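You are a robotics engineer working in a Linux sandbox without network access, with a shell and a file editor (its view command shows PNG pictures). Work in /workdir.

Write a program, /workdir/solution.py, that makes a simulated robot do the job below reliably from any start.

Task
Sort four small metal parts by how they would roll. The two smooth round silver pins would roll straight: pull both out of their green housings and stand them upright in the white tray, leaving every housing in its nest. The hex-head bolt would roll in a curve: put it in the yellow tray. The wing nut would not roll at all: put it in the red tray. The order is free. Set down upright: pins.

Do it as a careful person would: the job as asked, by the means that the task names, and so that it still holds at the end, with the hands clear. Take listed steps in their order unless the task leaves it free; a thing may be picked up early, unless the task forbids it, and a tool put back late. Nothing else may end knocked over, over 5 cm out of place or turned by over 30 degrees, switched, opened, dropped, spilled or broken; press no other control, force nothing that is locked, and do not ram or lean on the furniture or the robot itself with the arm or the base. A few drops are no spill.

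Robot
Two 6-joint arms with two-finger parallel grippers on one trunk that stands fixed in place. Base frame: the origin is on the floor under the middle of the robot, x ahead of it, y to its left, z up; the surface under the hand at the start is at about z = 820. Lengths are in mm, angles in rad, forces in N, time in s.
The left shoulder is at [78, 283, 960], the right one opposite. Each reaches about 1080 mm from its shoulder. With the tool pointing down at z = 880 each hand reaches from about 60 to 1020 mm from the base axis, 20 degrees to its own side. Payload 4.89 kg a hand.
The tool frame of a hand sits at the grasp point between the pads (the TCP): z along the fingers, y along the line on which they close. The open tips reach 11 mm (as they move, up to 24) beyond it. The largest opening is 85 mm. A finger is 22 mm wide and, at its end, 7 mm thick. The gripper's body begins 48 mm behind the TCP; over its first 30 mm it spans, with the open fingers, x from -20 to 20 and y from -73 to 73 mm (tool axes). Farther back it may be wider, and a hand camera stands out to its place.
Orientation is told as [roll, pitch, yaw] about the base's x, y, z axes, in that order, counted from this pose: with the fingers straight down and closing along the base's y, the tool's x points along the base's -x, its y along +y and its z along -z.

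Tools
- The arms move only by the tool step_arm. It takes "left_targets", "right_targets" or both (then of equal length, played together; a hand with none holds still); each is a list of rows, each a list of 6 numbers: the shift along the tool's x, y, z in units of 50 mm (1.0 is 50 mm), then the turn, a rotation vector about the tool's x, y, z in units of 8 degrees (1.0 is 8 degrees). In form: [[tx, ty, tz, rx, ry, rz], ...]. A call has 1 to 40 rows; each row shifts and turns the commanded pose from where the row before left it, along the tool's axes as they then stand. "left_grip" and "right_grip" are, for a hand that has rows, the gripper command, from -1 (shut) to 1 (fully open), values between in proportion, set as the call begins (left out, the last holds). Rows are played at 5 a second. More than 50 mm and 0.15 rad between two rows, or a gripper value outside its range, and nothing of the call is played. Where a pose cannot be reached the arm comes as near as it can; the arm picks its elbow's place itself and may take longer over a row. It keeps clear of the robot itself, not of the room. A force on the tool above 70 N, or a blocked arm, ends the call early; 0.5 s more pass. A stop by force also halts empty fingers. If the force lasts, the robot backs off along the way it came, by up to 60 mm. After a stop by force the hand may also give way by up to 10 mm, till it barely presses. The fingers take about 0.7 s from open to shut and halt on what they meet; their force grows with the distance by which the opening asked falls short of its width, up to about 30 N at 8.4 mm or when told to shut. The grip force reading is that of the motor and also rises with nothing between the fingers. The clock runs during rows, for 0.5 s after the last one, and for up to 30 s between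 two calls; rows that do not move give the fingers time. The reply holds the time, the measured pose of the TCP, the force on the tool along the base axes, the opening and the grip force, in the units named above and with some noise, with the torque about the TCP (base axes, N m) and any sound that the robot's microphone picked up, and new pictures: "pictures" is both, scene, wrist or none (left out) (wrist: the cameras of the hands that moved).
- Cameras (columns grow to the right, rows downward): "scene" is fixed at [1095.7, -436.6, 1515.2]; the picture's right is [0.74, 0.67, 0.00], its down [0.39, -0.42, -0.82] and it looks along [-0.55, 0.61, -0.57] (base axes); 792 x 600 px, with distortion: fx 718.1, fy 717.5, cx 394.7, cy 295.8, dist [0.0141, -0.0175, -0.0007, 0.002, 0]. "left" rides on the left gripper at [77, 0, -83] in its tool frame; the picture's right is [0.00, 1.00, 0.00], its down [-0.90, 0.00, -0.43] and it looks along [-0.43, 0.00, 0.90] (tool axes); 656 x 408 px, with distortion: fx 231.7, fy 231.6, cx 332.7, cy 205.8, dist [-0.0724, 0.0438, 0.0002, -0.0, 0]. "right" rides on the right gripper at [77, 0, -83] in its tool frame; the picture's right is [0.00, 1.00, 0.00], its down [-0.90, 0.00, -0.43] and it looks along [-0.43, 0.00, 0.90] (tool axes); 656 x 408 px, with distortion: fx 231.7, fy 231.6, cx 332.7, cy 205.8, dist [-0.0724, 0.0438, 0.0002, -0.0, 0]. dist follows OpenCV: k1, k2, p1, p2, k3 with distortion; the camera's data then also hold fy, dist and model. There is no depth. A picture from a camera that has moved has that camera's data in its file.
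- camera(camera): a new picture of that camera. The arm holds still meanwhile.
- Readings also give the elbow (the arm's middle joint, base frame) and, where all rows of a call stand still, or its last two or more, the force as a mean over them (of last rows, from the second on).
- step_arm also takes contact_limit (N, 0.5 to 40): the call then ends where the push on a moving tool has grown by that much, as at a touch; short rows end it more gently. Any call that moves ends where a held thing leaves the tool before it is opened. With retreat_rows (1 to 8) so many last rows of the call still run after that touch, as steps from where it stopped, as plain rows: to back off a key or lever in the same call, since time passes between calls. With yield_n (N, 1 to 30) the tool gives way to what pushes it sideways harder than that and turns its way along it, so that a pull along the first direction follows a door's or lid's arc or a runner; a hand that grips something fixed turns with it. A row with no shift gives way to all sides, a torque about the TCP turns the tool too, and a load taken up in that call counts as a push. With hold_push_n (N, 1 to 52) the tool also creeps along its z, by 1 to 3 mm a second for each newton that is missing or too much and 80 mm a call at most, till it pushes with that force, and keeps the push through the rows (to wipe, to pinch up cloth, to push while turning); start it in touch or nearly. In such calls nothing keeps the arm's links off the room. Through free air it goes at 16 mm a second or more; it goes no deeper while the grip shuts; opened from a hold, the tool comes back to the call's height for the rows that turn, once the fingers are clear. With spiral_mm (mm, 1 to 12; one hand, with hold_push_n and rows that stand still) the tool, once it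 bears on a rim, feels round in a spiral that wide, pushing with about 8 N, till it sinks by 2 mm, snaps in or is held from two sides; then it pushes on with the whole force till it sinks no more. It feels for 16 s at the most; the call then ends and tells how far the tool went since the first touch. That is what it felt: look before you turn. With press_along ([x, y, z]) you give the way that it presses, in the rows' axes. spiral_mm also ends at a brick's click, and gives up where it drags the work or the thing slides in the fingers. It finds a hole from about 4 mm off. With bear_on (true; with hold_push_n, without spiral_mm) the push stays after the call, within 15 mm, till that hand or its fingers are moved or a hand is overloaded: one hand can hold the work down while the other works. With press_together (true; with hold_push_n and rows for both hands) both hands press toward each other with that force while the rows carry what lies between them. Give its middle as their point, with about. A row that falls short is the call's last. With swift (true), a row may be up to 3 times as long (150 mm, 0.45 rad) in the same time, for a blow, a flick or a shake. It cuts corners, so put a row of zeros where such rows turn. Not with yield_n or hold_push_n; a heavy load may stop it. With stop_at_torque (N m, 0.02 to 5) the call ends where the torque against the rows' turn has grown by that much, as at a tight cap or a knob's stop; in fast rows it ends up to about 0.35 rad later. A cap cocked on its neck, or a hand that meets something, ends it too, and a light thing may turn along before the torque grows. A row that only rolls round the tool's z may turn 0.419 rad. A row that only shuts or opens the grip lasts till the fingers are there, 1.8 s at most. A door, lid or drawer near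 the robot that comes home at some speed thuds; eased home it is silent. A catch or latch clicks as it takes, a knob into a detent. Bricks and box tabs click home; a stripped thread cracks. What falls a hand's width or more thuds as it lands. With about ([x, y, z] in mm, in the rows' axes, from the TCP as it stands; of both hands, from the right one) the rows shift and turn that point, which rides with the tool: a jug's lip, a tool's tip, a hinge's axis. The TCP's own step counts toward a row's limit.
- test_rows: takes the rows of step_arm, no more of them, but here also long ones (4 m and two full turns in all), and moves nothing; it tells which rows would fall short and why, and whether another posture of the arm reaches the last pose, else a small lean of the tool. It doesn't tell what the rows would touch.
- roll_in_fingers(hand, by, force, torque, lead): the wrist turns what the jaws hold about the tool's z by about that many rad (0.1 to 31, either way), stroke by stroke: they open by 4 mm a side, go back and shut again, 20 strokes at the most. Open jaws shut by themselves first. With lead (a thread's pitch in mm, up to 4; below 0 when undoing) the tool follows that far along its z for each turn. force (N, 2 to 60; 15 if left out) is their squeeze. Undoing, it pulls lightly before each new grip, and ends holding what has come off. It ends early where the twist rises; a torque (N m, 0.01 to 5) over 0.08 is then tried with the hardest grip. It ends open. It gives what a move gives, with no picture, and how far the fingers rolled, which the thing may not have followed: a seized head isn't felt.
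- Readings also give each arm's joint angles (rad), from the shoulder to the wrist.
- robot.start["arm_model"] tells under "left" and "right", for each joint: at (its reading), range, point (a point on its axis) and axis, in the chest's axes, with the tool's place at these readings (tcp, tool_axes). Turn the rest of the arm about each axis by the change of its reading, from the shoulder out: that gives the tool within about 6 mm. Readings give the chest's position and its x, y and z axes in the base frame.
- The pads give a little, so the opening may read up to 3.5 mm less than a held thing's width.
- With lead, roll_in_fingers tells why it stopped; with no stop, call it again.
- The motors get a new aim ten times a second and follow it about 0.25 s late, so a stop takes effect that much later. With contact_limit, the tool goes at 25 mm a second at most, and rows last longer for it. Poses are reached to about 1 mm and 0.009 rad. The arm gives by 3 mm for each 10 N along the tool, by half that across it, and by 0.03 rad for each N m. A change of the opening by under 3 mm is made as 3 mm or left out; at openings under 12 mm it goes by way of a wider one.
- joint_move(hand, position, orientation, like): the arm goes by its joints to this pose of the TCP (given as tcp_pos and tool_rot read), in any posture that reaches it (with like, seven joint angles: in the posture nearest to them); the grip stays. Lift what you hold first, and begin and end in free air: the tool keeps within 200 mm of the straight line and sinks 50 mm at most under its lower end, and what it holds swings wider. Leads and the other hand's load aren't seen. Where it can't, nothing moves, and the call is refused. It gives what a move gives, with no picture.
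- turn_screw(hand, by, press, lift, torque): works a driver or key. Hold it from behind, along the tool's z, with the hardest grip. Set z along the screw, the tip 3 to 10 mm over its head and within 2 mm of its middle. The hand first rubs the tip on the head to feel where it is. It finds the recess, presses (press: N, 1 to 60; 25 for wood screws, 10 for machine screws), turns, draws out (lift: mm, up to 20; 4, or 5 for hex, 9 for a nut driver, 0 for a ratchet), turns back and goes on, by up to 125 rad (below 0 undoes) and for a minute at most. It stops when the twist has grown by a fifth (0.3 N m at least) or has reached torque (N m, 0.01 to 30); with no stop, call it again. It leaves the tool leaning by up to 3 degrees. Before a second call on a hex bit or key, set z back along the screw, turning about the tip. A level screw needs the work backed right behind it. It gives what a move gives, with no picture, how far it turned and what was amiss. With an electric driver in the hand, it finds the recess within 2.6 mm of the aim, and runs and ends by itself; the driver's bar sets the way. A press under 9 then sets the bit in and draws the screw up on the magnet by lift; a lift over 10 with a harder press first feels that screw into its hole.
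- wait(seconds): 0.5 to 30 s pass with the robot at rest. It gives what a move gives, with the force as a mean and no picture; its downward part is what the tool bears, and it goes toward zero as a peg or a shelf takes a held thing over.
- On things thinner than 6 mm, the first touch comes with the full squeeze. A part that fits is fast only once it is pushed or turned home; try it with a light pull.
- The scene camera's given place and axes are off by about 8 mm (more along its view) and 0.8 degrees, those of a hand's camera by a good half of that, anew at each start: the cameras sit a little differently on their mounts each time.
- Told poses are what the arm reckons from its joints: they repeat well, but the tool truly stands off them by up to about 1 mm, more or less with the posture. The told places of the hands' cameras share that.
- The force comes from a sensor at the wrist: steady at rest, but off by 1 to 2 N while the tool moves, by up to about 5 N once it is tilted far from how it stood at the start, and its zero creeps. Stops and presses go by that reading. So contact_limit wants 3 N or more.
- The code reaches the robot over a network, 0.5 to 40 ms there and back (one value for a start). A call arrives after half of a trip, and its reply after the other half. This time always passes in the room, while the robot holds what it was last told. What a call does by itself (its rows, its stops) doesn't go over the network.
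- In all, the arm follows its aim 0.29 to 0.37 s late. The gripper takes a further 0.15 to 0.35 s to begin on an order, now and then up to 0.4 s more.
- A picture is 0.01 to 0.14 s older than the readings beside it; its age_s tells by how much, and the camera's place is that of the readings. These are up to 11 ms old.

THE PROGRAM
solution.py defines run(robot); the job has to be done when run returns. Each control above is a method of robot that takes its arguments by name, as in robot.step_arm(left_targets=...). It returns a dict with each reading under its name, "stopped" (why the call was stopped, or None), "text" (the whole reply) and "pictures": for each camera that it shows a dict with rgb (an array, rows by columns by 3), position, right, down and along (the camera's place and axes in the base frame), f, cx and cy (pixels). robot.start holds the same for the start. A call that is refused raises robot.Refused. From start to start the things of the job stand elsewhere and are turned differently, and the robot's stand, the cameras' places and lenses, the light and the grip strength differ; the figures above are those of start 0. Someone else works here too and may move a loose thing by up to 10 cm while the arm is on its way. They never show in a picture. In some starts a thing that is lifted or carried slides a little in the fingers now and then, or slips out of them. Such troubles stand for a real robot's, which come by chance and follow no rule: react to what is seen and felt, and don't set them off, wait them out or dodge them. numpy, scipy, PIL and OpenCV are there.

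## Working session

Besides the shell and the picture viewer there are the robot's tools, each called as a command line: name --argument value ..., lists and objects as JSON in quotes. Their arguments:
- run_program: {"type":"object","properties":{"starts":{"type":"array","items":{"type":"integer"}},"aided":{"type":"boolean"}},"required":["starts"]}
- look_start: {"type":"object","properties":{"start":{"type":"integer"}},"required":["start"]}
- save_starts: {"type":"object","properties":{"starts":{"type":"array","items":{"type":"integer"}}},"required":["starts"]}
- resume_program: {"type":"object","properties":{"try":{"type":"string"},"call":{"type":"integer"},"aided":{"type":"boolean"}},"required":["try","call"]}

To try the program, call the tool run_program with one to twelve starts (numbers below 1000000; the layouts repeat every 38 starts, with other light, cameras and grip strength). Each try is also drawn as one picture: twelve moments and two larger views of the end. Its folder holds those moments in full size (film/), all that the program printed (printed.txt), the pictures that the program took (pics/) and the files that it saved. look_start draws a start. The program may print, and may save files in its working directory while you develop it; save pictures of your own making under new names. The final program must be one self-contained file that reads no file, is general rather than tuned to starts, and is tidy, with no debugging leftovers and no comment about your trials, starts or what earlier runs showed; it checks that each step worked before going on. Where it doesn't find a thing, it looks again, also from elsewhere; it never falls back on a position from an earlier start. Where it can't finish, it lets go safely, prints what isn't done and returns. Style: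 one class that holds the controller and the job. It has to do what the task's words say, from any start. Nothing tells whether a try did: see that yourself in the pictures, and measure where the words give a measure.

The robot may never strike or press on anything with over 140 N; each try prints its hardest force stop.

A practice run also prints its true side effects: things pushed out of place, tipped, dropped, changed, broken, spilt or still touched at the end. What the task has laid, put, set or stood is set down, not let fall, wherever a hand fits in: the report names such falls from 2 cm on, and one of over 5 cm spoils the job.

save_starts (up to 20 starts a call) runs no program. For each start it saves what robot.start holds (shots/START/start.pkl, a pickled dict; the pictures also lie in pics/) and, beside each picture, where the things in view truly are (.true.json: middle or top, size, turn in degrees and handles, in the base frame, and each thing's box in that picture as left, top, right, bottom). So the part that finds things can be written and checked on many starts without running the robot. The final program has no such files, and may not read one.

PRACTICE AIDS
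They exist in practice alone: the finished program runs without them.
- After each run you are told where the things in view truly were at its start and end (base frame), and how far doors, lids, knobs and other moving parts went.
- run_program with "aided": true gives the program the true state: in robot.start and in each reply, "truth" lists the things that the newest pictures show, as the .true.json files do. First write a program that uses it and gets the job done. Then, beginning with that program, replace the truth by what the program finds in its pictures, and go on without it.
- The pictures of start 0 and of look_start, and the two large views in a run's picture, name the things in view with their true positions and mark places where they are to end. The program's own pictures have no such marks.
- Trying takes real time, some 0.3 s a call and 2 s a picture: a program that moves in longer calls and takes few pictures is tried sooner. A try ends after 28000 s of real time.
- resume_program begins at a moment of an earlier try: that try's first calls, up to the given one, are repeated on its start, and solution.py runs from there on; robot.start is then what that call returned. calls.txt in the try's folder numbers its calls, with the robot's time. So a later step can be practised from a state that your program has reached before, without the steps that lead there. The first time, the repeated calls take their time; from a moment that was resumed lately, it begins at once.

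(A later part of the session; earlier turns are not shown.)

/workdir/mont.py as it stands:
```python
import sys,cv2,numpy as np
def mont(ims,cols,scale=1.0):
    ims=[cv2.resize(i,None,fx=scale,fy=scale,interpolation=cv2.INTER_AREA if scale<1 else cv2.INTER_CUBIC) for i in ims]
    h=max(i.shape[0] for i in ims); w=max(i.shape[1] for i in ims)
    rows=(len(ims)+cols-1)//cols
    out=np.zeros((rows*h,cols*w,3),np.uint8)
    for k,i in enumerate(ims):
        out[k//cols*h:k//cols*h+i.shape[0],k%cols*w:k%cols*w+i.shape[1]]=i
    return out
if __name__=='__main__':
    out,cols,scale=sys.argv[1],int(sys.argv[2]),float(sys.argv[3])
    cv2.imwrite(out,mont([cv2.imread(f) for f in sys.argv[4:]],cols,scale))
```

```bash
cd /workdir; cat > base0.py <<'E'
import numpy as np, cv2
from scipy.spatial.transform import Rotation as Rot
R0=np.diag([-1.,1,-1])
np.set_printoptions(precision=2,suppress=True)
def toolR(az,tilt,flip=False):
    az,tilt=np.radians(az),np.radians(tilt)
    z=np.array([np.sin(tilt)*np.cos(az),np.sin(tilt)*np.sin(az),-np.cos(tilt)]); y=np.array([-np.sin(az),np.cos(az),0])*(-1 if flip else 1)
    return np.c_[np.cross(y,z),y,z]
class B:
    def __init__(s,robot):
        s.r=robot; s.last=robot.start; s.T={}
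    def pose(s,h):
        return np.array(s.last[h+'_tcp_pos']),Rot.from_euler('xyz',s.last[h+'_tool_rot']).as_matrix()@R0
    def show(s,h,tag):
        l=s.last; print(tag,'t',l['time_s'],l[h+'_tcp_pos'],l[h+'_tool_rot'],'F',l[h+'_wrist_force'],'T',l[h+'_ft_torque'],'gap',l[h+'_finger_gap'],l[h+'_gripper_force'],'q',l[h+'_joint angles'],l['stopped'])
    def move(s,h,p,R=None,step=35,grip=None,tag='',**kw):
        p0,Ra=s.pose(h); p=np.array(p,float); R=Ra if R is None else R
        rv=Rot.from_matrix(Ra.T@R).as_rotvec()
        n=int(max(1,np.ceil(np.linalg.norm(p-p0)/step),np.ceil(np.linalg.norm(rv)/0.13)))
        rows=[];Rc=Ra
        for i in range(n):
            rows.append(list(Rc.T@(p-p0)/n/50)+list(rv/n/np.radians(8))); Rc=Rc@Rot.from_rotvec(rv/n).as_matrix()
        if grip is not None: kw[h+'_grip']=grip/42.5-1
        for k in range(0,n,40): s.last=s.r.step_arm(**{h+'_targets':rows[k:k+40]},**kw)
        pp,RR=s.pose(h)
        s.show(h,tag+' err %s %.3f'%(pp-p,Rot.from_matrix(RR.T@R).magnitude()))
    def grip(s,h,g):
        s.last=s.r.step_arm(**{h+'_targets':[[0]*6],h+'_grip':g/42.5-1}); s.show(h,'grip')
    def pic(s,c):
        return s.r.camera(camera=c)
E
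cat base0.py > solution.py; cat >> solution.py <<'E'
def run(robot):
    b=B(robot); h='left'
    T=robot.start['truth']; print(type(T), str(T)[:300])
    b.move('right',[450,-350,1150],toolR(0,0))
    b.move(h,[400,150,1050],toolR(0,0)); r=b.pic(h); print(r.keys()); print(r['text'])
    b.move(h,[450,150,1050],toolR(0,-15)); b.pic(h)
    b.move(h,[620,60,1050],toolR(0,0)); b.pic(h)
    b.move(h,[780,100,1030],toolR(20,15)); b.pic(h)
    b.move(h,[600,60,1080],toolR(-60,0))
    b.move(h,[600,60,1080],toolR(25,0,True)); b.pic(h)
    R=toolR(25,40,True)
    b.move(h,[750,100,1050],R); b.pic(h)
    for k,pin in enumerate(([871,179,935],[972,179,935])):
        pin=np.array(pin,float); d=np.array([np.cos(np.radians(25)),np.sin(np.radians(25)),0])
        g=pin-d*10+[0,0,0]
        b.move(h,g+[0,0,70],R,grip=50); b.pic(h)
        b.move(h,g+[0,0,35],R); b.pic(h)
        b.move(h,g+[0,0,2],R,contact_limit=6,tag='down'); b.pic(h); b.pic('scene')
        b.grip(h,0); b.pic(h)
        b.last=robot.wait(seconds=0.5); b.show(h,'wait')
        for i in range(5):
            b.move(h,b.pose(h)[0]+[0,0,6],None,step=3,tag='lift')
        b.pic(h); b.pic('scene')
        b.move(h,b.pose(h)[0]+[0,0,20],None)
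        t=np.array([590+(30 if k==0 else -30),55,0])-d*10
        b.move(h,t+[0,0,985],R,step=25); b.pic(h)
        b.move(h,t+[0,0,885],R,step=25); b.pic(h)
        b.move(h,t+[0,0,860],R,contact_limit=4,tag='set'); b.pic(h); b.pic('scene')
        print(b.last['text'])
        b.grip(h,45)
        b.move(h,t+[0,0,1000],R); b.pic(h)
E
```

```text
(no output)
```

run_program --starts '[0]' --aided true

```text
start 0: the program ran to its end; ended at 67 s after 70 calls; force stops 0; side effects: none; picture: runs/003_start0/film.png
truly, at the start (base frame, mm): short aluminium pin middle [871.0, 179.0, 911.0], turned -90.0 degrees; pass tray top [590.0, 55.0, 822.0], turned -90.0 degrees; short aluminium pin middle [972.0, 179.0, 911.0], turned -90.0 degrees; bolt middle [379.0, 357.0, 829.0], turned -175.0 degrees; hold tray middle [531.0, 208.0, 837.0], turned -93.0 degrees; wing nut middle [320.0, 14.0, 830.0], turned 31.0 degrees; reject tray middle [590.0, -85.0, 837.0], turned -90.0 degrees; bearing housing middle [772.0, -86.0, 898.0], turned -91.0 degrees; pin block middle [585.0, -225.0, 832.0], turned 0.0 degrees; bearing housing middle [772.0, -168.0, 898.0], turned -90.0 degrees; pass tray middle [590.0, 55.0, 837.0], turned -90.0 degrees; bearing housing middle [772.0, 19.0, 897.0], turned -90.0 degrees; inspect button middle [555.0, 312.0, 880.0], slid to -0.0 (shut 0.0, open 4.0); recipe dial middle [555.0, 367.0, 880.0], turned to -45.0 degrees (shut -45.0, open 45.0); bearing housing middle [772.0, -248.0, 898.0], turned -90.0 degrees; laptop power plug middle [540.0, -347.0, 865.0], turned 90.0 degrees
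truly, at the end (base frame, mm): short aluminium pin middle [621.0, 55.0, 848.0], turned -91.0 degrees; pass tray top [590.0, 55.0, 822.0], turned -90.0 degrees; short aluminium pin middle [559.0, 55.0, 848.0], turned -90.0 degrees; bolt middle [379.0, 357.0, 829.0], turned -175.0 degrees; hold tray middle [531.0, 208.0, 837.0], turned -93.0 degrees; wing nut middle [320.0, 14.0, 830.0], turned 31.0 degrees; reject tray middle [590.0, -85.0, 837.0], turned -90.0 degrees; pass tray middle [590.0, 55.0, 837.0], turned -90.0 degrees; bearing housing middle [772.0, 19.0, 897.0], turned -90.0 degrees; bearing housing middle [772.0, 99.0, 897.0], turned -90.0 degrees; bearing housing middle [772.0, 179.0, 897.0], turned -91.0 degrees; bearing housing middle [772.0, -86.0, 898.0], turned -91.0 degrees; inspect button middle [555.0, 312.0, 880.0], slid to -0.0 (shut 0.0, open 4.0); laptop power plug middle [540.0, -347.0, 865.0], turned 90.0 degrees; camera data plug middle [540.0, -433.0, 877.0], turned 90.0 degrees; pin block middle [585.0, -225.0, 832.0], turned 0.0 degrees
truly, parts that move: inspect button slides from 0 (shut) to 4 (open) mm: -0 at the start, -0 to -0 on the way, -0 at the end; recipe dial turns from -45 (shut) to 45 (open) degrees: -45 at the start, -45 to -45 on the way, -45 at the end; beacon switch turns from 0 (shut) to 90 (open) degrees: 90 at the start, 90 to 90 on the way, 90 at the end; camera switch turns from 0 (shut) to 90 (open) degrees: 90 at the start, 90 to 90 on the way, 90 at the end
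17, 0.13] gap 24.8 29.7 q [0.223, 0.976, 0.0, 0.876, 2.44, 1.972, -2.608] None
lift err [0.2 0.1 0.6] 0.002 t 55.7 [963.8, 174.8, 966.8] [0.005, 0.698, -2.706] F [0.0, -1.0, -2.0] T [0.08, -0.17, 0.14] gap 24.8 29.6 q [0.223, 0.97, 0.0, 0.869, 2.428, 1.972, -2.608] None
 err [ 0.  -0.1 -0.6] 0.002 t 56.6 [963.8, 174.7, 986.2] [0.003, 0.698, -2.706] F [0.0, -1.3, -2.8] T [0.15, -0.2, 0.16] gap 24.8 30.4 q [0.223, 0.956, 0.0, 0.845, 2.389, 1.972, -2.608] None
 err [-0.04 -0.57  0.  ] 0.003 t 60.9 [550.9, 50.2, 985.0] [0.003, 0.7, -2.705] F [0.4, -1.0, -1.7] T [0.08, -0.08, 0.17] gap 24.8 29.3 q [0.651, 0.314, 0.0, 1.885, 2.576, 2.176, -2.173] None
 err [-0.54  0.23  0.6 ] 0.005 t 62.6 [550.4, 51.0, 885.6] [0.005, 0.7, -2.705] F [0.0, -1.3, -1.5] T [0.09, -0.12, 0.17] gap 24.8 29.9 q [0.651, 0.483, 0.0, 1.969, 2.829, 2.175, -2.175] None
set err [ 0.16 -0.17 14.2 ] 0.008 t 64.1 [551.1, 50.6, 874.2] [-0.005, 0.698, -2.702] F [0.6, -1.4, -0.2] T [0.09, -0.18, 0.17] gap 24.8 29.5 q [0.653, 0.508, 0.0, 1.962, 2.834, 2.18, -2.164] stopped in row 1 (left hand): the force on the tool changed by as much as was asked; the commanded pose now lies on the row's line, as far along as the tool got
time_s: 64.1
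left_tcp_pos: [551.1, 50.6, 874.2]
left_tool_rot: [-0.005, 0.698, -2.702]
left_wrist_force: [0.6, -1.4, -0.2]
left_ft_torque: [0.09, -0.18, 0.17]
left_finger_gap: 24.8
left_gripper_force: 29.5
left_joint angles: [0.653, 0.508, 0.0, 1.962, 2.834, 2.18, -2.164]
left_elbow: [220.0, 288.9, 1330.8]
right_tcp_pos: [449.9, -350.1, 1150.3]
right_tool_rot: [0.004, -0.002, -0.002]
right_wrist_force: [-0.4, 0.1, -0.6]
right_ft_torque: [0.01, -0.08, -0.01]
right_finger_gap: 85.3
right_gripper_force: 0.1
right_joint angles: [-0.169, -0.283, 0.0, 1.792, 1.51, 1.567, -0.169]
right_elbow: [-55.9, -392.9, 1368.0]
left joints allow a turn about the tool's z of: [0.873, -5.236]
chest position: [-0.0, 0.1, 960.1]
chest axes: [[1.0, 0.0, 0.0], [0.0, 1.0, 0.0], [0.0, 0.0, 1.0]]
stopped in row 1 (left hand): the force on the tool changed by as much as was asked; the commanded pose now lies on the row's line, as far along as the tool got
grip t 65.4 [551.1, 50.6, 874.2] [-0.005, 0.698, -2.702] F [-0.3, -0.8, -1.2] T [0.06, -0.18, 0.13] gap 44.7 0.1 q [0.653, 0.508, 0.0, 1.962, 2.834, 2.18, -2.164] None
 err [ 0.06 -0.07  0.  ] 0.005 t 66.9 [551.0, 50.7, 1000.0] [-0.004, 0.7, -2.711] F [0.3, -1.0, -1.7] T [0.1, -0.14, 0.17] gap 44.7 0.0 q [0.651, 0.293, 0.0, 1.868, 2.534, 2.176, -2.176] None
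```

```bash
cd /workdir/runs/003_start0; ls . pics | tr '\n' ' '; cut -c1-190 printed.txt | head -48; cat pics/$(ls pics | sed -n 8p) | head -c 400
```

```text
.: calls.txt film film.png pics printed.txt solution.py  pics: 000_left.json 000_left.png 000_right.json 000_right.png 000_scene.json 000_scene.png 003_left.json 003_left.png 006_left.json 006_left.png 008_left.json 008_left.png 010_left.json 010_left.png 014_left.json 014_left.png 017_left.json 017_left.png 019_left.json 019_left.png 021_left.json 021_left.png 023_left.json 023_left.png 024_scene.json 024_scene.png 026_left.json 026_left.png 034_left.json 034_left.png 035_scene.json 035_scene.png 038_left.json 038_left.png 041_left.json 041_left.png 043_left.json 043_left.png 044_scene.json 044_scene.png 047_left.json 047_left.png 050_left.json 050_left.png 052_left.json 052_left.png 054_left.json 054_left.png 055_scene.json 055_scene.png 057_left.json 057_left.png 065_left.json 065_left.png 066_scene.json 066_scene.png 070_left.json 070_left.png 072_left.json 072_left.png 074_left.json 074_left.png 075_scene.json 075_scene.png 078_left.json 078_left.png <class 'list'> [{'name': 'short aluminium pin', 'centre': [871.0, 179.0, 911.0], 'size': [25.0, 25.0, 48.0], 'yaw': -90.0, 'tilt': 0, 'foot_top_z': [887.0, 935.0]}, {'name': 'pass tray', 'to
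 err [-0.5  0.3  0.2] 0.008 t 2.4 [449.5, -349.7, 1150.2] [0.007, -0.003, 0.0] F [-0.5, -0.1, -0.4] T [0.03, -0.06, -0.01] gap 85.3 0.1 q [-0.171, -0.286, 0.0, 1.794, 1.511, 1.564, -0.171] N
 err [ 0.4  0.8 -0.6] 0.004 t 4.6 [400.4, 150.8, 1049.4] [0.004, 0.0, 0.0] F [0.0, 0.5, 0.5] T [-0.06, 0.01, 0.01] gap 85.3 0.2 q [0.358, -0.162, 0.0, 1.96, 1.796, 1.574, 0.358] None
dict_keys(['stopped', 'text', 'taken', 'truth', 'pictures'])
taken
 err [-0.2 -0.3 -0.2] 0.006 t 5.9 [449.8, 149.7, 1049.8] [-0.003, 0.257, -0.002] F [-0.5, 0.3, 0.4] T [-0.01, -0.07, -0.02] gap 85.3 0.1 q [0.281, 0.063, 0.0, 1.703, 1.518, 1.497, 0.271] Non
 err [ 0.6  0.  -1.2] 0.009 t 7.8 [620.6, 60.0, 1048.8] [0.0, 0.009, -0.001] F [-0.4, -0.1, 0.3] T [0.02, -0.08, -0.02] gap 85.3 0.0 q [0.367, 0.403, 0.0, 1.319, 1.714, 1.567, 0.365] None
 err [-0.2  0.3  1.1] 0.003 t 9.5 [779.8, 100.3, 1031.1] [0.002, -0.26, 0.349] F [-0.5, -0.1, 0.3] T [-0.03, -0.09, 0.02] gap 85.3 0.1 q [0.295, 0.621, 0.0, 1.107, 1.937, 1.728, 0.628] None
 err [-0.2  0.1 -1. ] 0.008 t 12.4 [599.8, 60.1, 1079.0] [0.005, -0.005, -1.044] F [0.2, 0.0, 0.2] T [0.0, 0.03, -0.01] gap 85.3 0.0 q [0.38, 0.342, 0.0, 1.33, 1.681, 1.573, -0.663] None
 err [-0.6  0.1  0.3] 0.004 t 15.7 [599.4, 60.1, 1080.3] [-0.002, -0.004, -2.705] F [-0.1, 0.1, 0.2] T [0.01, -0.02, -0.02] gap 85.3 0.0 q [0.38, 0.347, 0.0, 1.318, 1.662, 1.569, -2.325] Non
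 err [ 0.5 -0.1  0.6] 0.002 t 17.6 [750.5, 99.9, 1050.6] [-0.002, 0.698, -2.707] F [-0.3, -0.9, -0.7] T [0.06, -0.15, 0.12] gap 85.3 0.0 q [0.412, 0.506, 0.0, 1.443, 2.456, 2.073, -2.429] No
 err [0.36 0.13 0.3 ] 0.002 t 19.3 [862.3, 174.9, 1005.3] [-0.002, 0.698, -2.707] F [-0.8, -0.8, -1.1] T [0.04, -0.24, 0.1] gap 50.4 0.1 q [0.255, 0.695, 0.0, 1.269, 2.538, 1.993, -2.578] No
 err [-0.14  0.03  0.4 ] 0.002 t 20.4 [861.8, 174.8, 970.4] [-0.002, 0.7, -2.707] F [-0.1, -0.5, -0.7] T [0.0, -0.13, 0.13] gap 50.4 0.1 q [0.255, 0.73, 0.0, 1.306, 2.611, 1.993, -2.578] Non
down err [-0.14 -0.07 -0.1 ] 0.002 t 22.4 [861.8, 174.7, 936.9] [-0.002, 0.7, -2.707] F [-0.4, -0.6, -0.5] T [0.01, -0.12, 0.13] gap 50.4 0.1 q [0.255, 0.768, 0.0, 1.332, 2.676, 1.993, -2.57
grip t 24.8 [861.8, 174.6, 936.7] [0.007, 0.702, -2.702] F [-0.4, -0.3, -1.0] T [0.0, -0.21, 0.1] gap 24.8 29.9 q [0.255, 0.768, 0.0, 1.335, 2.683, 1.991, -2.576] None
wait t 25.8 [861.8, 174.6, 936.7] [0.007, 0.702, -2.702] F [-0.2, -0.3, -0.4] T [-0.02, -0.15, 0.11] gap 24.8 29.2 q [0.255, 0.768, 0.0, 1.335, 2.683, 1.991, -2.576] None
lift err [ 0.1  0.2 -0.4] 0.002 t 26.9 [861.9, 174.8, 942.3] [0.005, 0.701, -2.704] F [-0.2, -0.7, -1.8] T [0.03, -0.15, 0.11] gap 24.8 29.9 q [0.255, 0.761, 0.0, 1.33, 2.67, 1.991, -2.578] 
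lift err [ 0.3 -0.1  0.6] 0.003 t 27.9 [862.2, 174.7, 948.9] [0.007, 0.702, -2.701] F [-1.0, -1.2, -2.1] T [0.11, -0.27, 0.12] gap 24.8 29.9 q [0.255, 0.754, 0.0, 1.326, 2.66, 1.991, -2.578]
lift err [-0.1  0.1  0.2] 0.002 t 29.0 [862.1, 174.8, 955.1] [0.005, 0.702, -2.704] F [-0.3, -1.5, -2.3] T [0.14, -0.21, 0.18] gap 24.8 29.7 q [0.255, 0.747, 0.0, 1.321, 2.646, 1.991, -2.578
lift err [ 0.  -0.1 -0.2] 0.002 t 30.1 [862.1, 174.7, 960.9] [0.007, 0.701, -2.702] F [-0.1, -1.2, -1.9] T [0.1, -0.16, 0.17] gap 24.8 29.7 q [0.255, 0.74, 0.0, 1.316, 2.635, 1.99, -2.578] N
lift err [-0.3 -0.4 -0.6] 0.000 t 31.2 [861.8, 174.3, 966.3] [0.007, 0.701, -2.702] F [-0.4, -1.0, -2.6] T [0.09, -0.23, 0.13] gap 24.8 29.8 q [0.255, 0.733, 0.0, 1.312, 2.625, 1.991, -2.576
 err [0.1 0.  0.4] 0.002 t 32.1 [861.9, 174.3, 986.7] [0.007, 0.701, -2.704] F [-0.1, -0.6, -2.2] T [0.04, -0.19, 0.11] gap 24.8 29.3 q [0.255, 0.712, 0.0, 1.293, 2.583, 1.991, -2.576] None
 err [ 0.56 -0.37  0.9 ] 0.007 t 35.2 [611.5, 50.4, 985.9] [0.001, 0.695, -2.698] F [0.1, -0.5, -2.0] T [0.04, -0.14, 0.11] gap 24.8 29.8 q [0.588, 0.403, 0.0, 1.759, 2.569, 2.15, -2.234] No
 err [ 0.16 -0.27  0.3 ] 0.003 t 36.9 [611.1, 50.5, 885.3] [-0.002, 0.7, -2.708] F [0.1, -1.1, -1.4] T [0.08, -0.09, 0.17] gap 24.8 29.6 q [0.588, 0.562, 0.0, 1.84, 2.813, 2.152, -2.244] Non
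set err [ 0.46  0.03 13.9 ] 0.003 t 38.3 [611.4, 50.8, 873.9] [0.0, 0.7, -2.708] F [-0.1, -1.1, 0.3] T [0.03, -0.19, 0.14] gap 24.8 29.6 q [0.588, 0.583, 0.0, 1.845, 2.84, 2.152, -2.244] sto
time_s: 38.3
left_tcp_pos: [611.4, 50.8, 873.9]
left_tool_rot: [0.0, 0.7, -2.708]
left_wrist_force: [-0.1, -1.1, 0.3]
left_ft_torque: [0.03, -0.19, 0.14]
left_finger_gap: 24.8
left_gripper_force: 29.6
left_joint angles: [0.588, 0.583, 0.0, 1.845, 2.84, 2.152, -2.244]
left_elbow: [251.3, 284.2, 1314.8]
right_tcp_pos: [449.9, -350.1, 1150.3]
right_tool_rot: [0.004, -0.002, -0.002]
right_wrist_force: [-0.1, -0.2, 0.0]
right_ft_torque: [0.05, -0.02, 0.02]
right_finger_gap: 85.3
right_gripper_force: 0.0
right_joint angles: [-0.169, -0.283, 0.0, 1.792, 1.51, 1.567, -0.169]
right_elbow: [-55.9, -392.9, 1368.0]
left joints allow a turn about the tool's z of: [0.698, -5.236]
chest position: [-0.0, 0.1, 960.1]
chest axes: [[1.0, 0.0, 0.0], [0.0, 1.0, 0.0], [0.0, 0.0, 1.0]]
stopped in row 1 (left hand): the force on the tool changed by as much as was asked; the commanded pose now lies on the row's line, as far along as the tool got
grip t 39.8 [611.4, 50.9, 873.9] [0.0, 0.7, -2.708] F [-0.3, -0.8, -0.6] T [0.02, -0.13, 0.13] gap 44.7 0.1 q [0.588, 0.583, 0.0, 1.845, 2.84, 2.152, -2.244] None
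 err [-0.44 -0.17 -0.1 ] 0.003 t 41.3 [610.5, 50.6, 999.9] [-0.002, 0.698, -2.709] F [-0.1, -0.9, -1.2] T [0.08, -0.15, 0.11] gap 44.7 0.0 q [0.59, 0.382, 0.0, 1.751, 2.545, 2.152, -2.244] N
�PNG

IHDR��zlE�IDATx^l��eYv��efD佀*�`h�	n����3��[z%�j���`^ dB�¥*#24���>��'3��{����>����������>����矟�������gs����?��Ǐ?z�9�������}��c^���i?���/�9?~������Z�����9�vN??����혫~���X��"ݞ>ιi�����i�>������#����:oϹ����G9=�����ʑ0J��i��ϥ^e#�BQ/�՜sަǼ���6ȥǬ���>J��g�߿����It<��y���O��1c�vE����!bh�
`ߑ��\pZ�z��8}��c4���R��#]Է�(��gGV\�
```

View /workdir/runs/003_start0/film.png

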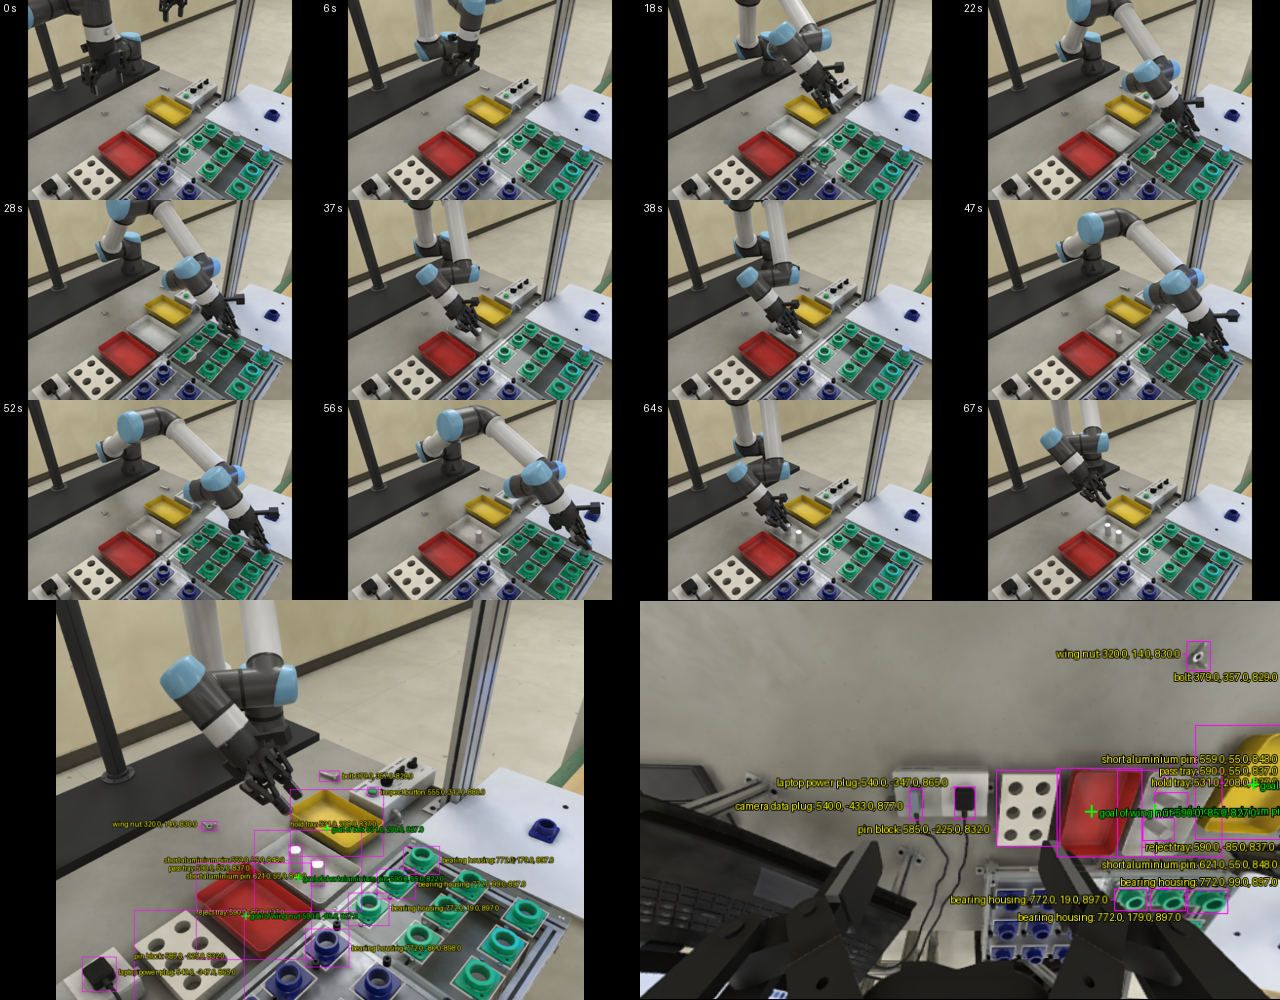

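```bash
cd /workdir; P=runs/003_start0/pics; python3 mont.py v/m1.png 3 1 $P/{003,006,008,010,014,017,019,021,023,026,034,038,041,043,078}_left.png
```

```text
(no output)
```

View /workdir/v/m1.png

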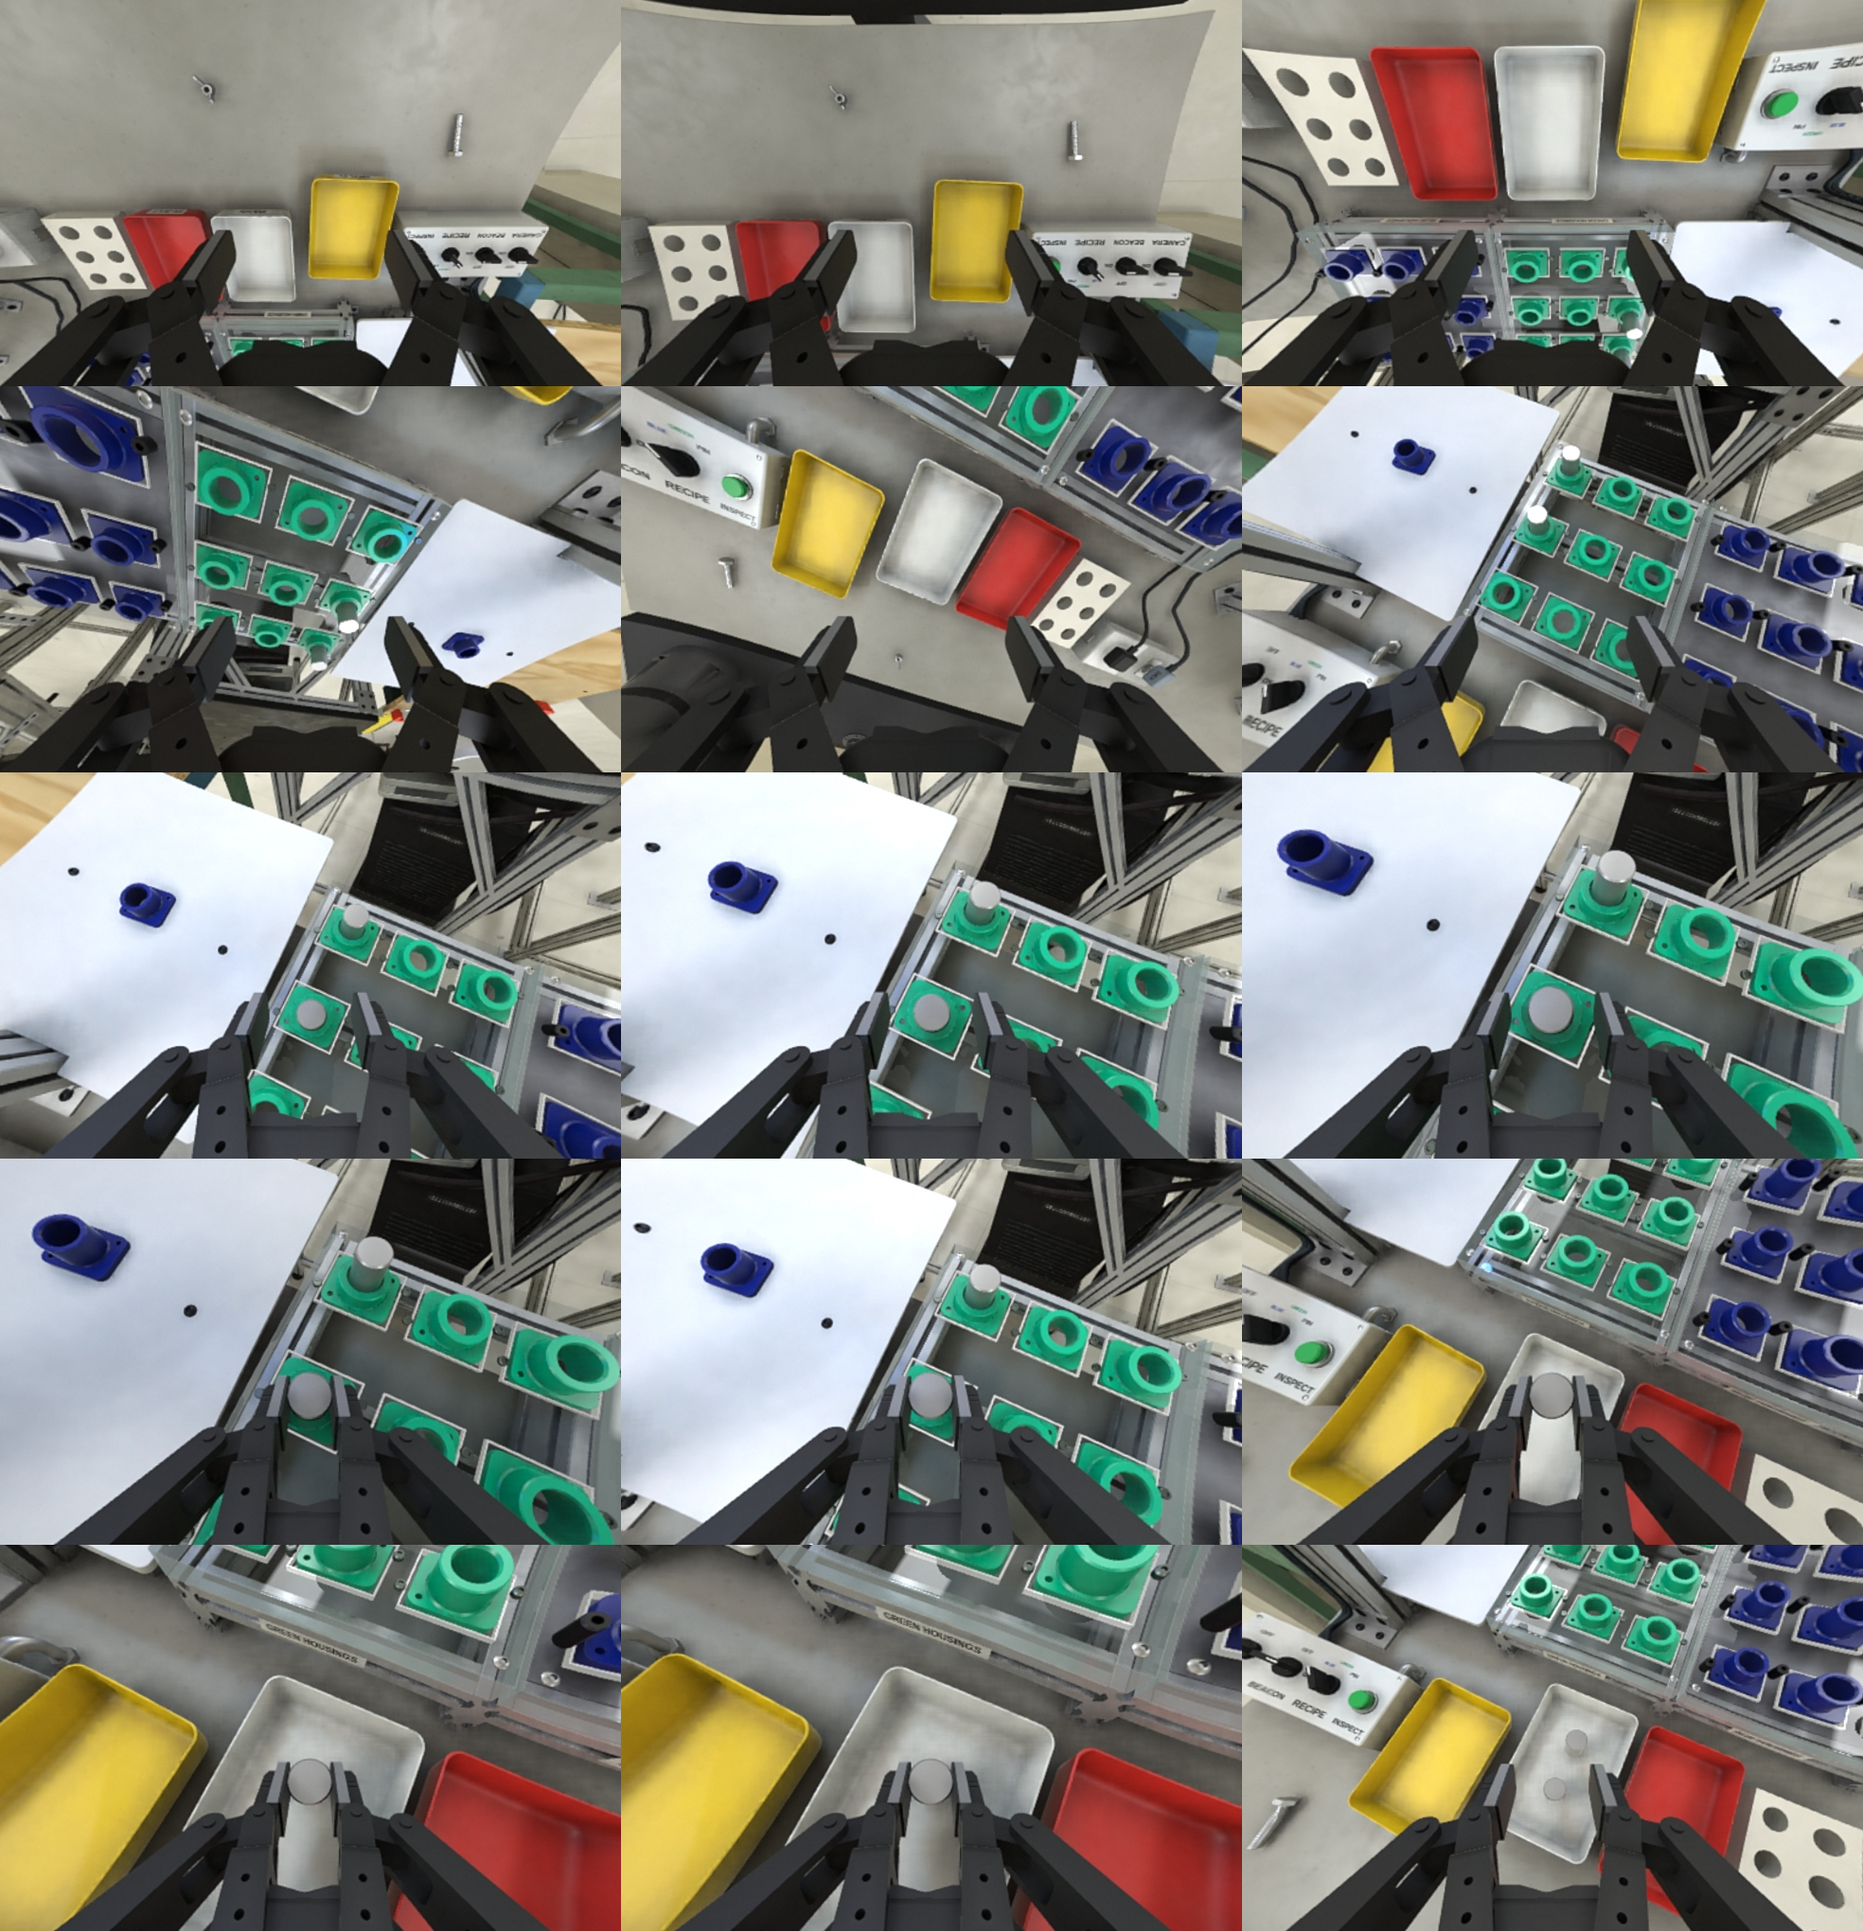

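```bash
cd /workdir; cat > base0.py <<'E'
import numpy as np, cv2, pickle
from scipy.spatial.transform import Rotation as Rot
R0=np.diag([-1.,1,-1])
np.set_printoptions(precision=1,suppress=True)
def rot(pitch,yaw,roll=0): return Rot.from_euler('xyz',[roll,pitch,yaw]).as_matrix()@R0
D=np.radians
class B:
    def __init__(s,robot):
        s.r=robot; s.last=robot.start; s.T={}; s.log=[]; s.see(robot.start)
        s.cmd={h:s.pose(h) for h in ('left','right')}
    def see(s,r):
        if r.get('truth'):
            s.now=r['truth']
            for t in r['truth']:
                if 'centre' in t and t['name'] in ('bolt','wing nut','pass tray','hold tray','reject tray'):
                    o=s.T.get(t['name']); s.T[t['name']]=t
                if 'top' in t: s.T['top']=t
    def pose(s,h):
        return np.array(s.last[h+'_tcp_pos']),np.array(s.last[h+'_tool_rot'])
    def show(s,h,tag):
        l=s.last; print('%-22s t%.0f'%(tag,l['time_s']),l[h+'_tcp_pos'],'F',l[h+'_wrist_force'],'gap',l[h+'_finger_gap'],l[h+'_gripper_force'],l['stopped'] or '')
    def move(s,h,p,pitch=None,yaw=None,step=35,grip=None,tag='',**kw):
        p0,e0=s.cmd[h]; p=np.array(p,float); e=np.array([0,e0[1] if pitch is None else D(pitch),e0[2] if yaw is None else D(yaw)])
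        n=int(max(1,np.ceil(np.linalg.norm(p-p0)/step),np.ceil(np.linalg.norm(e-e0)/0.13)))
        Rs=[Rot.from_euler('xyz',x).as_matrix()@R0 for x in np.linspace(e0,e,n+1)]
        rows=[list(a.T@(p-p0)/n/50)+list(Rot.from_matrix(a.T@b).as_rotvec()/D(8)) for a,b in zip(Rs,Rs[1:])]
        if grip is not None: kw[h+'_grip']=grip/42.5-1
        for k in range(0,n,40):
            s.last=s.r.step_arm(**{h+'_targets':rows[k:k+40]},**kw)
            if s.last['stopped']: break
        pp,ee=s.pose(h)
        s.cmd[h]=(pp,e) if s.last['stopped'] else (p,e)
        s.show(h,tag+' err %s %s'%(pp-p,np.round((ee-e)*1000)))
    def grip(s,h,g):
        s.last=s.r.step_arm(**{h+'_targets':[[0]*6],h+'_grip':g/42.5-1}); s.show(h,'grip')
    def pic(s,c,tag=''):
        r=s.r.camera(camera=c); s.see(r)
        h=c if c!='scene' else 'left'
        s.log.append(dict(tag=tag,cam=c,pic=r['pictures'][c],truth=r.get('truth'),tcp=s.last[h+'_tcp_pos'],rot=s.last[h+'_tool_rot'],gap=s.last[h+'_finger_gap']))
        return r
    def save(s):
        for l in s.log: l['pic']=dict(l['pic'],rgb=cv2.imencode('.png',np.ascontiguousarray(l['pic']['rgb']))[1])
        pickle.dump(s.log,open('log.pkl','wb'))
E
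cat base0.py > solution.py; cat >> solution.py <<'E'
def run(robot):
    b=B(robot); h='left'
    pins=sorted(t['centre'] for t in robot.start['truth'] if t['name']=='short aluminium pin')
    b.move('right',[350,-450,1200],0,0)
    b.move(h,[320,80,1070],0,0); b.pic(h,'surveyA')
    b.move(h,[550,50,1070],0,0); b.pic(h,'surveyB')
    def tray(n):
        t=b.T.get(n) or b.T['top']; c=np.array(t.get('centre') or t['top'],float); c[2]=0
        a=D(t['yaw']+90); return c,(np.degrees(a)+90)%180-90
    for name,tr in (('bolt','hold tray'),('wing nut','reject tray')):
        for k,z in enumerate((950,880)):
            t=b.T[name]; c=np.array(t['centre']); yaw=(t['yaw']+90)%180-90; c[2]=0
            b.move(h,c+[0,0,z],0,yaw,grip=40); b.pic(h,name+str(k)); print('  truth',b.T[name])
        t=b.T[name]; c=np.array(t['centre']); yaw=(t['yaw']+90)%180-90; c[2]=0
        b.move(h,c+[0,0,870],0,yaw)
        b.move(h,c+[0,0,835],contact_limit=4,tag='touch')
        b.move(h,b.pose(h)[0]+[0,0,3]); b.pic(h,name+'low')
        b.grip(h,0)
        b.move(h,c+[0,0,900]); b.pic(h,name+'held'); print('  truth',b.T[name])
        c,yaw=tray(tr)
        b.move(h,c+[0,0,960],0,yaw); b.pic(h,name+'over'); print('  truth',b.T[name],b.T[tr])
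        c,yaw=tray(tr)
        b.move(h,c+[0,0,870],0,yaw)
        b.move(h,c+[0,0,840],contact_limit=4,tag='set')
        b.grip(h,35)
        b.move(h,c+[0,0,960]); b.pic(h,name+'done'); print('  truth',b.T[name])
    y=pins[0][1]; x=pins[0][0]
    b.move(h,[550,50,1070],0,0)
    b.move(h,[550,50,1070],40,-155,grip=50)
    b.move(h,[x-200,y-80,1050]); b.pic(h,'rack')
    d=np.array([np.cos(D(25)),np.sin(D(25)),0])
    for k,pin in enumerate(pins):
        g=np.array([pin[0],pin[1],935.])-d*10
        b.move(h,g+[0,0,40],grip=50); b.pic(h,'pin%d_40'%k)
        b.move(h,g+[0,0,2],contact_limit=6,tag='down'); b.pic(h,'pin%d_0'%k)
        b.grip(h,0)
        b.move(h,g+[0,0,42],step=10,tag='lift'); b.pic(h,'pin%d_held'%k)
        c,yaw=tray('pass tray'); a=np.array([np.cos(D(yaw)),np.sin(D(yaw)),0])
        t=c+a*(30 if k==0 else -30)-d*10
        b.move(h,t+[0,0,977],step=25); b.pic(h,'pin%d_over'%k); print('  truth',[(t['centre'],t['tilt']) for t in b.now if t['name']=='short aluminium pin'])
        c,yaw=tray('pass tray'); a=np.array([np.cos(D(yaw)),np.sin(D(yaw)),0])
        t=c+a*(30 if k==0 else -30)-d*10
        b.move(h,t+[0,0,895],step=25)
        b.move(h,t+[0,0,860],contact_limit=4,tag='set')
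        b.grip(h,45)
        b.move(h,t+[0,0,980]); b.pic(h,'pin%d_done'%k); print('  truth',[(t['centre'],t['tilt']) for t in b.now if t['name']=='short aluminium pin'])
    b.move(h,[550,50,1070],0,0,grip=85); b.pic(h,'final')
    b.save()
E
```

```text
(no output)
```

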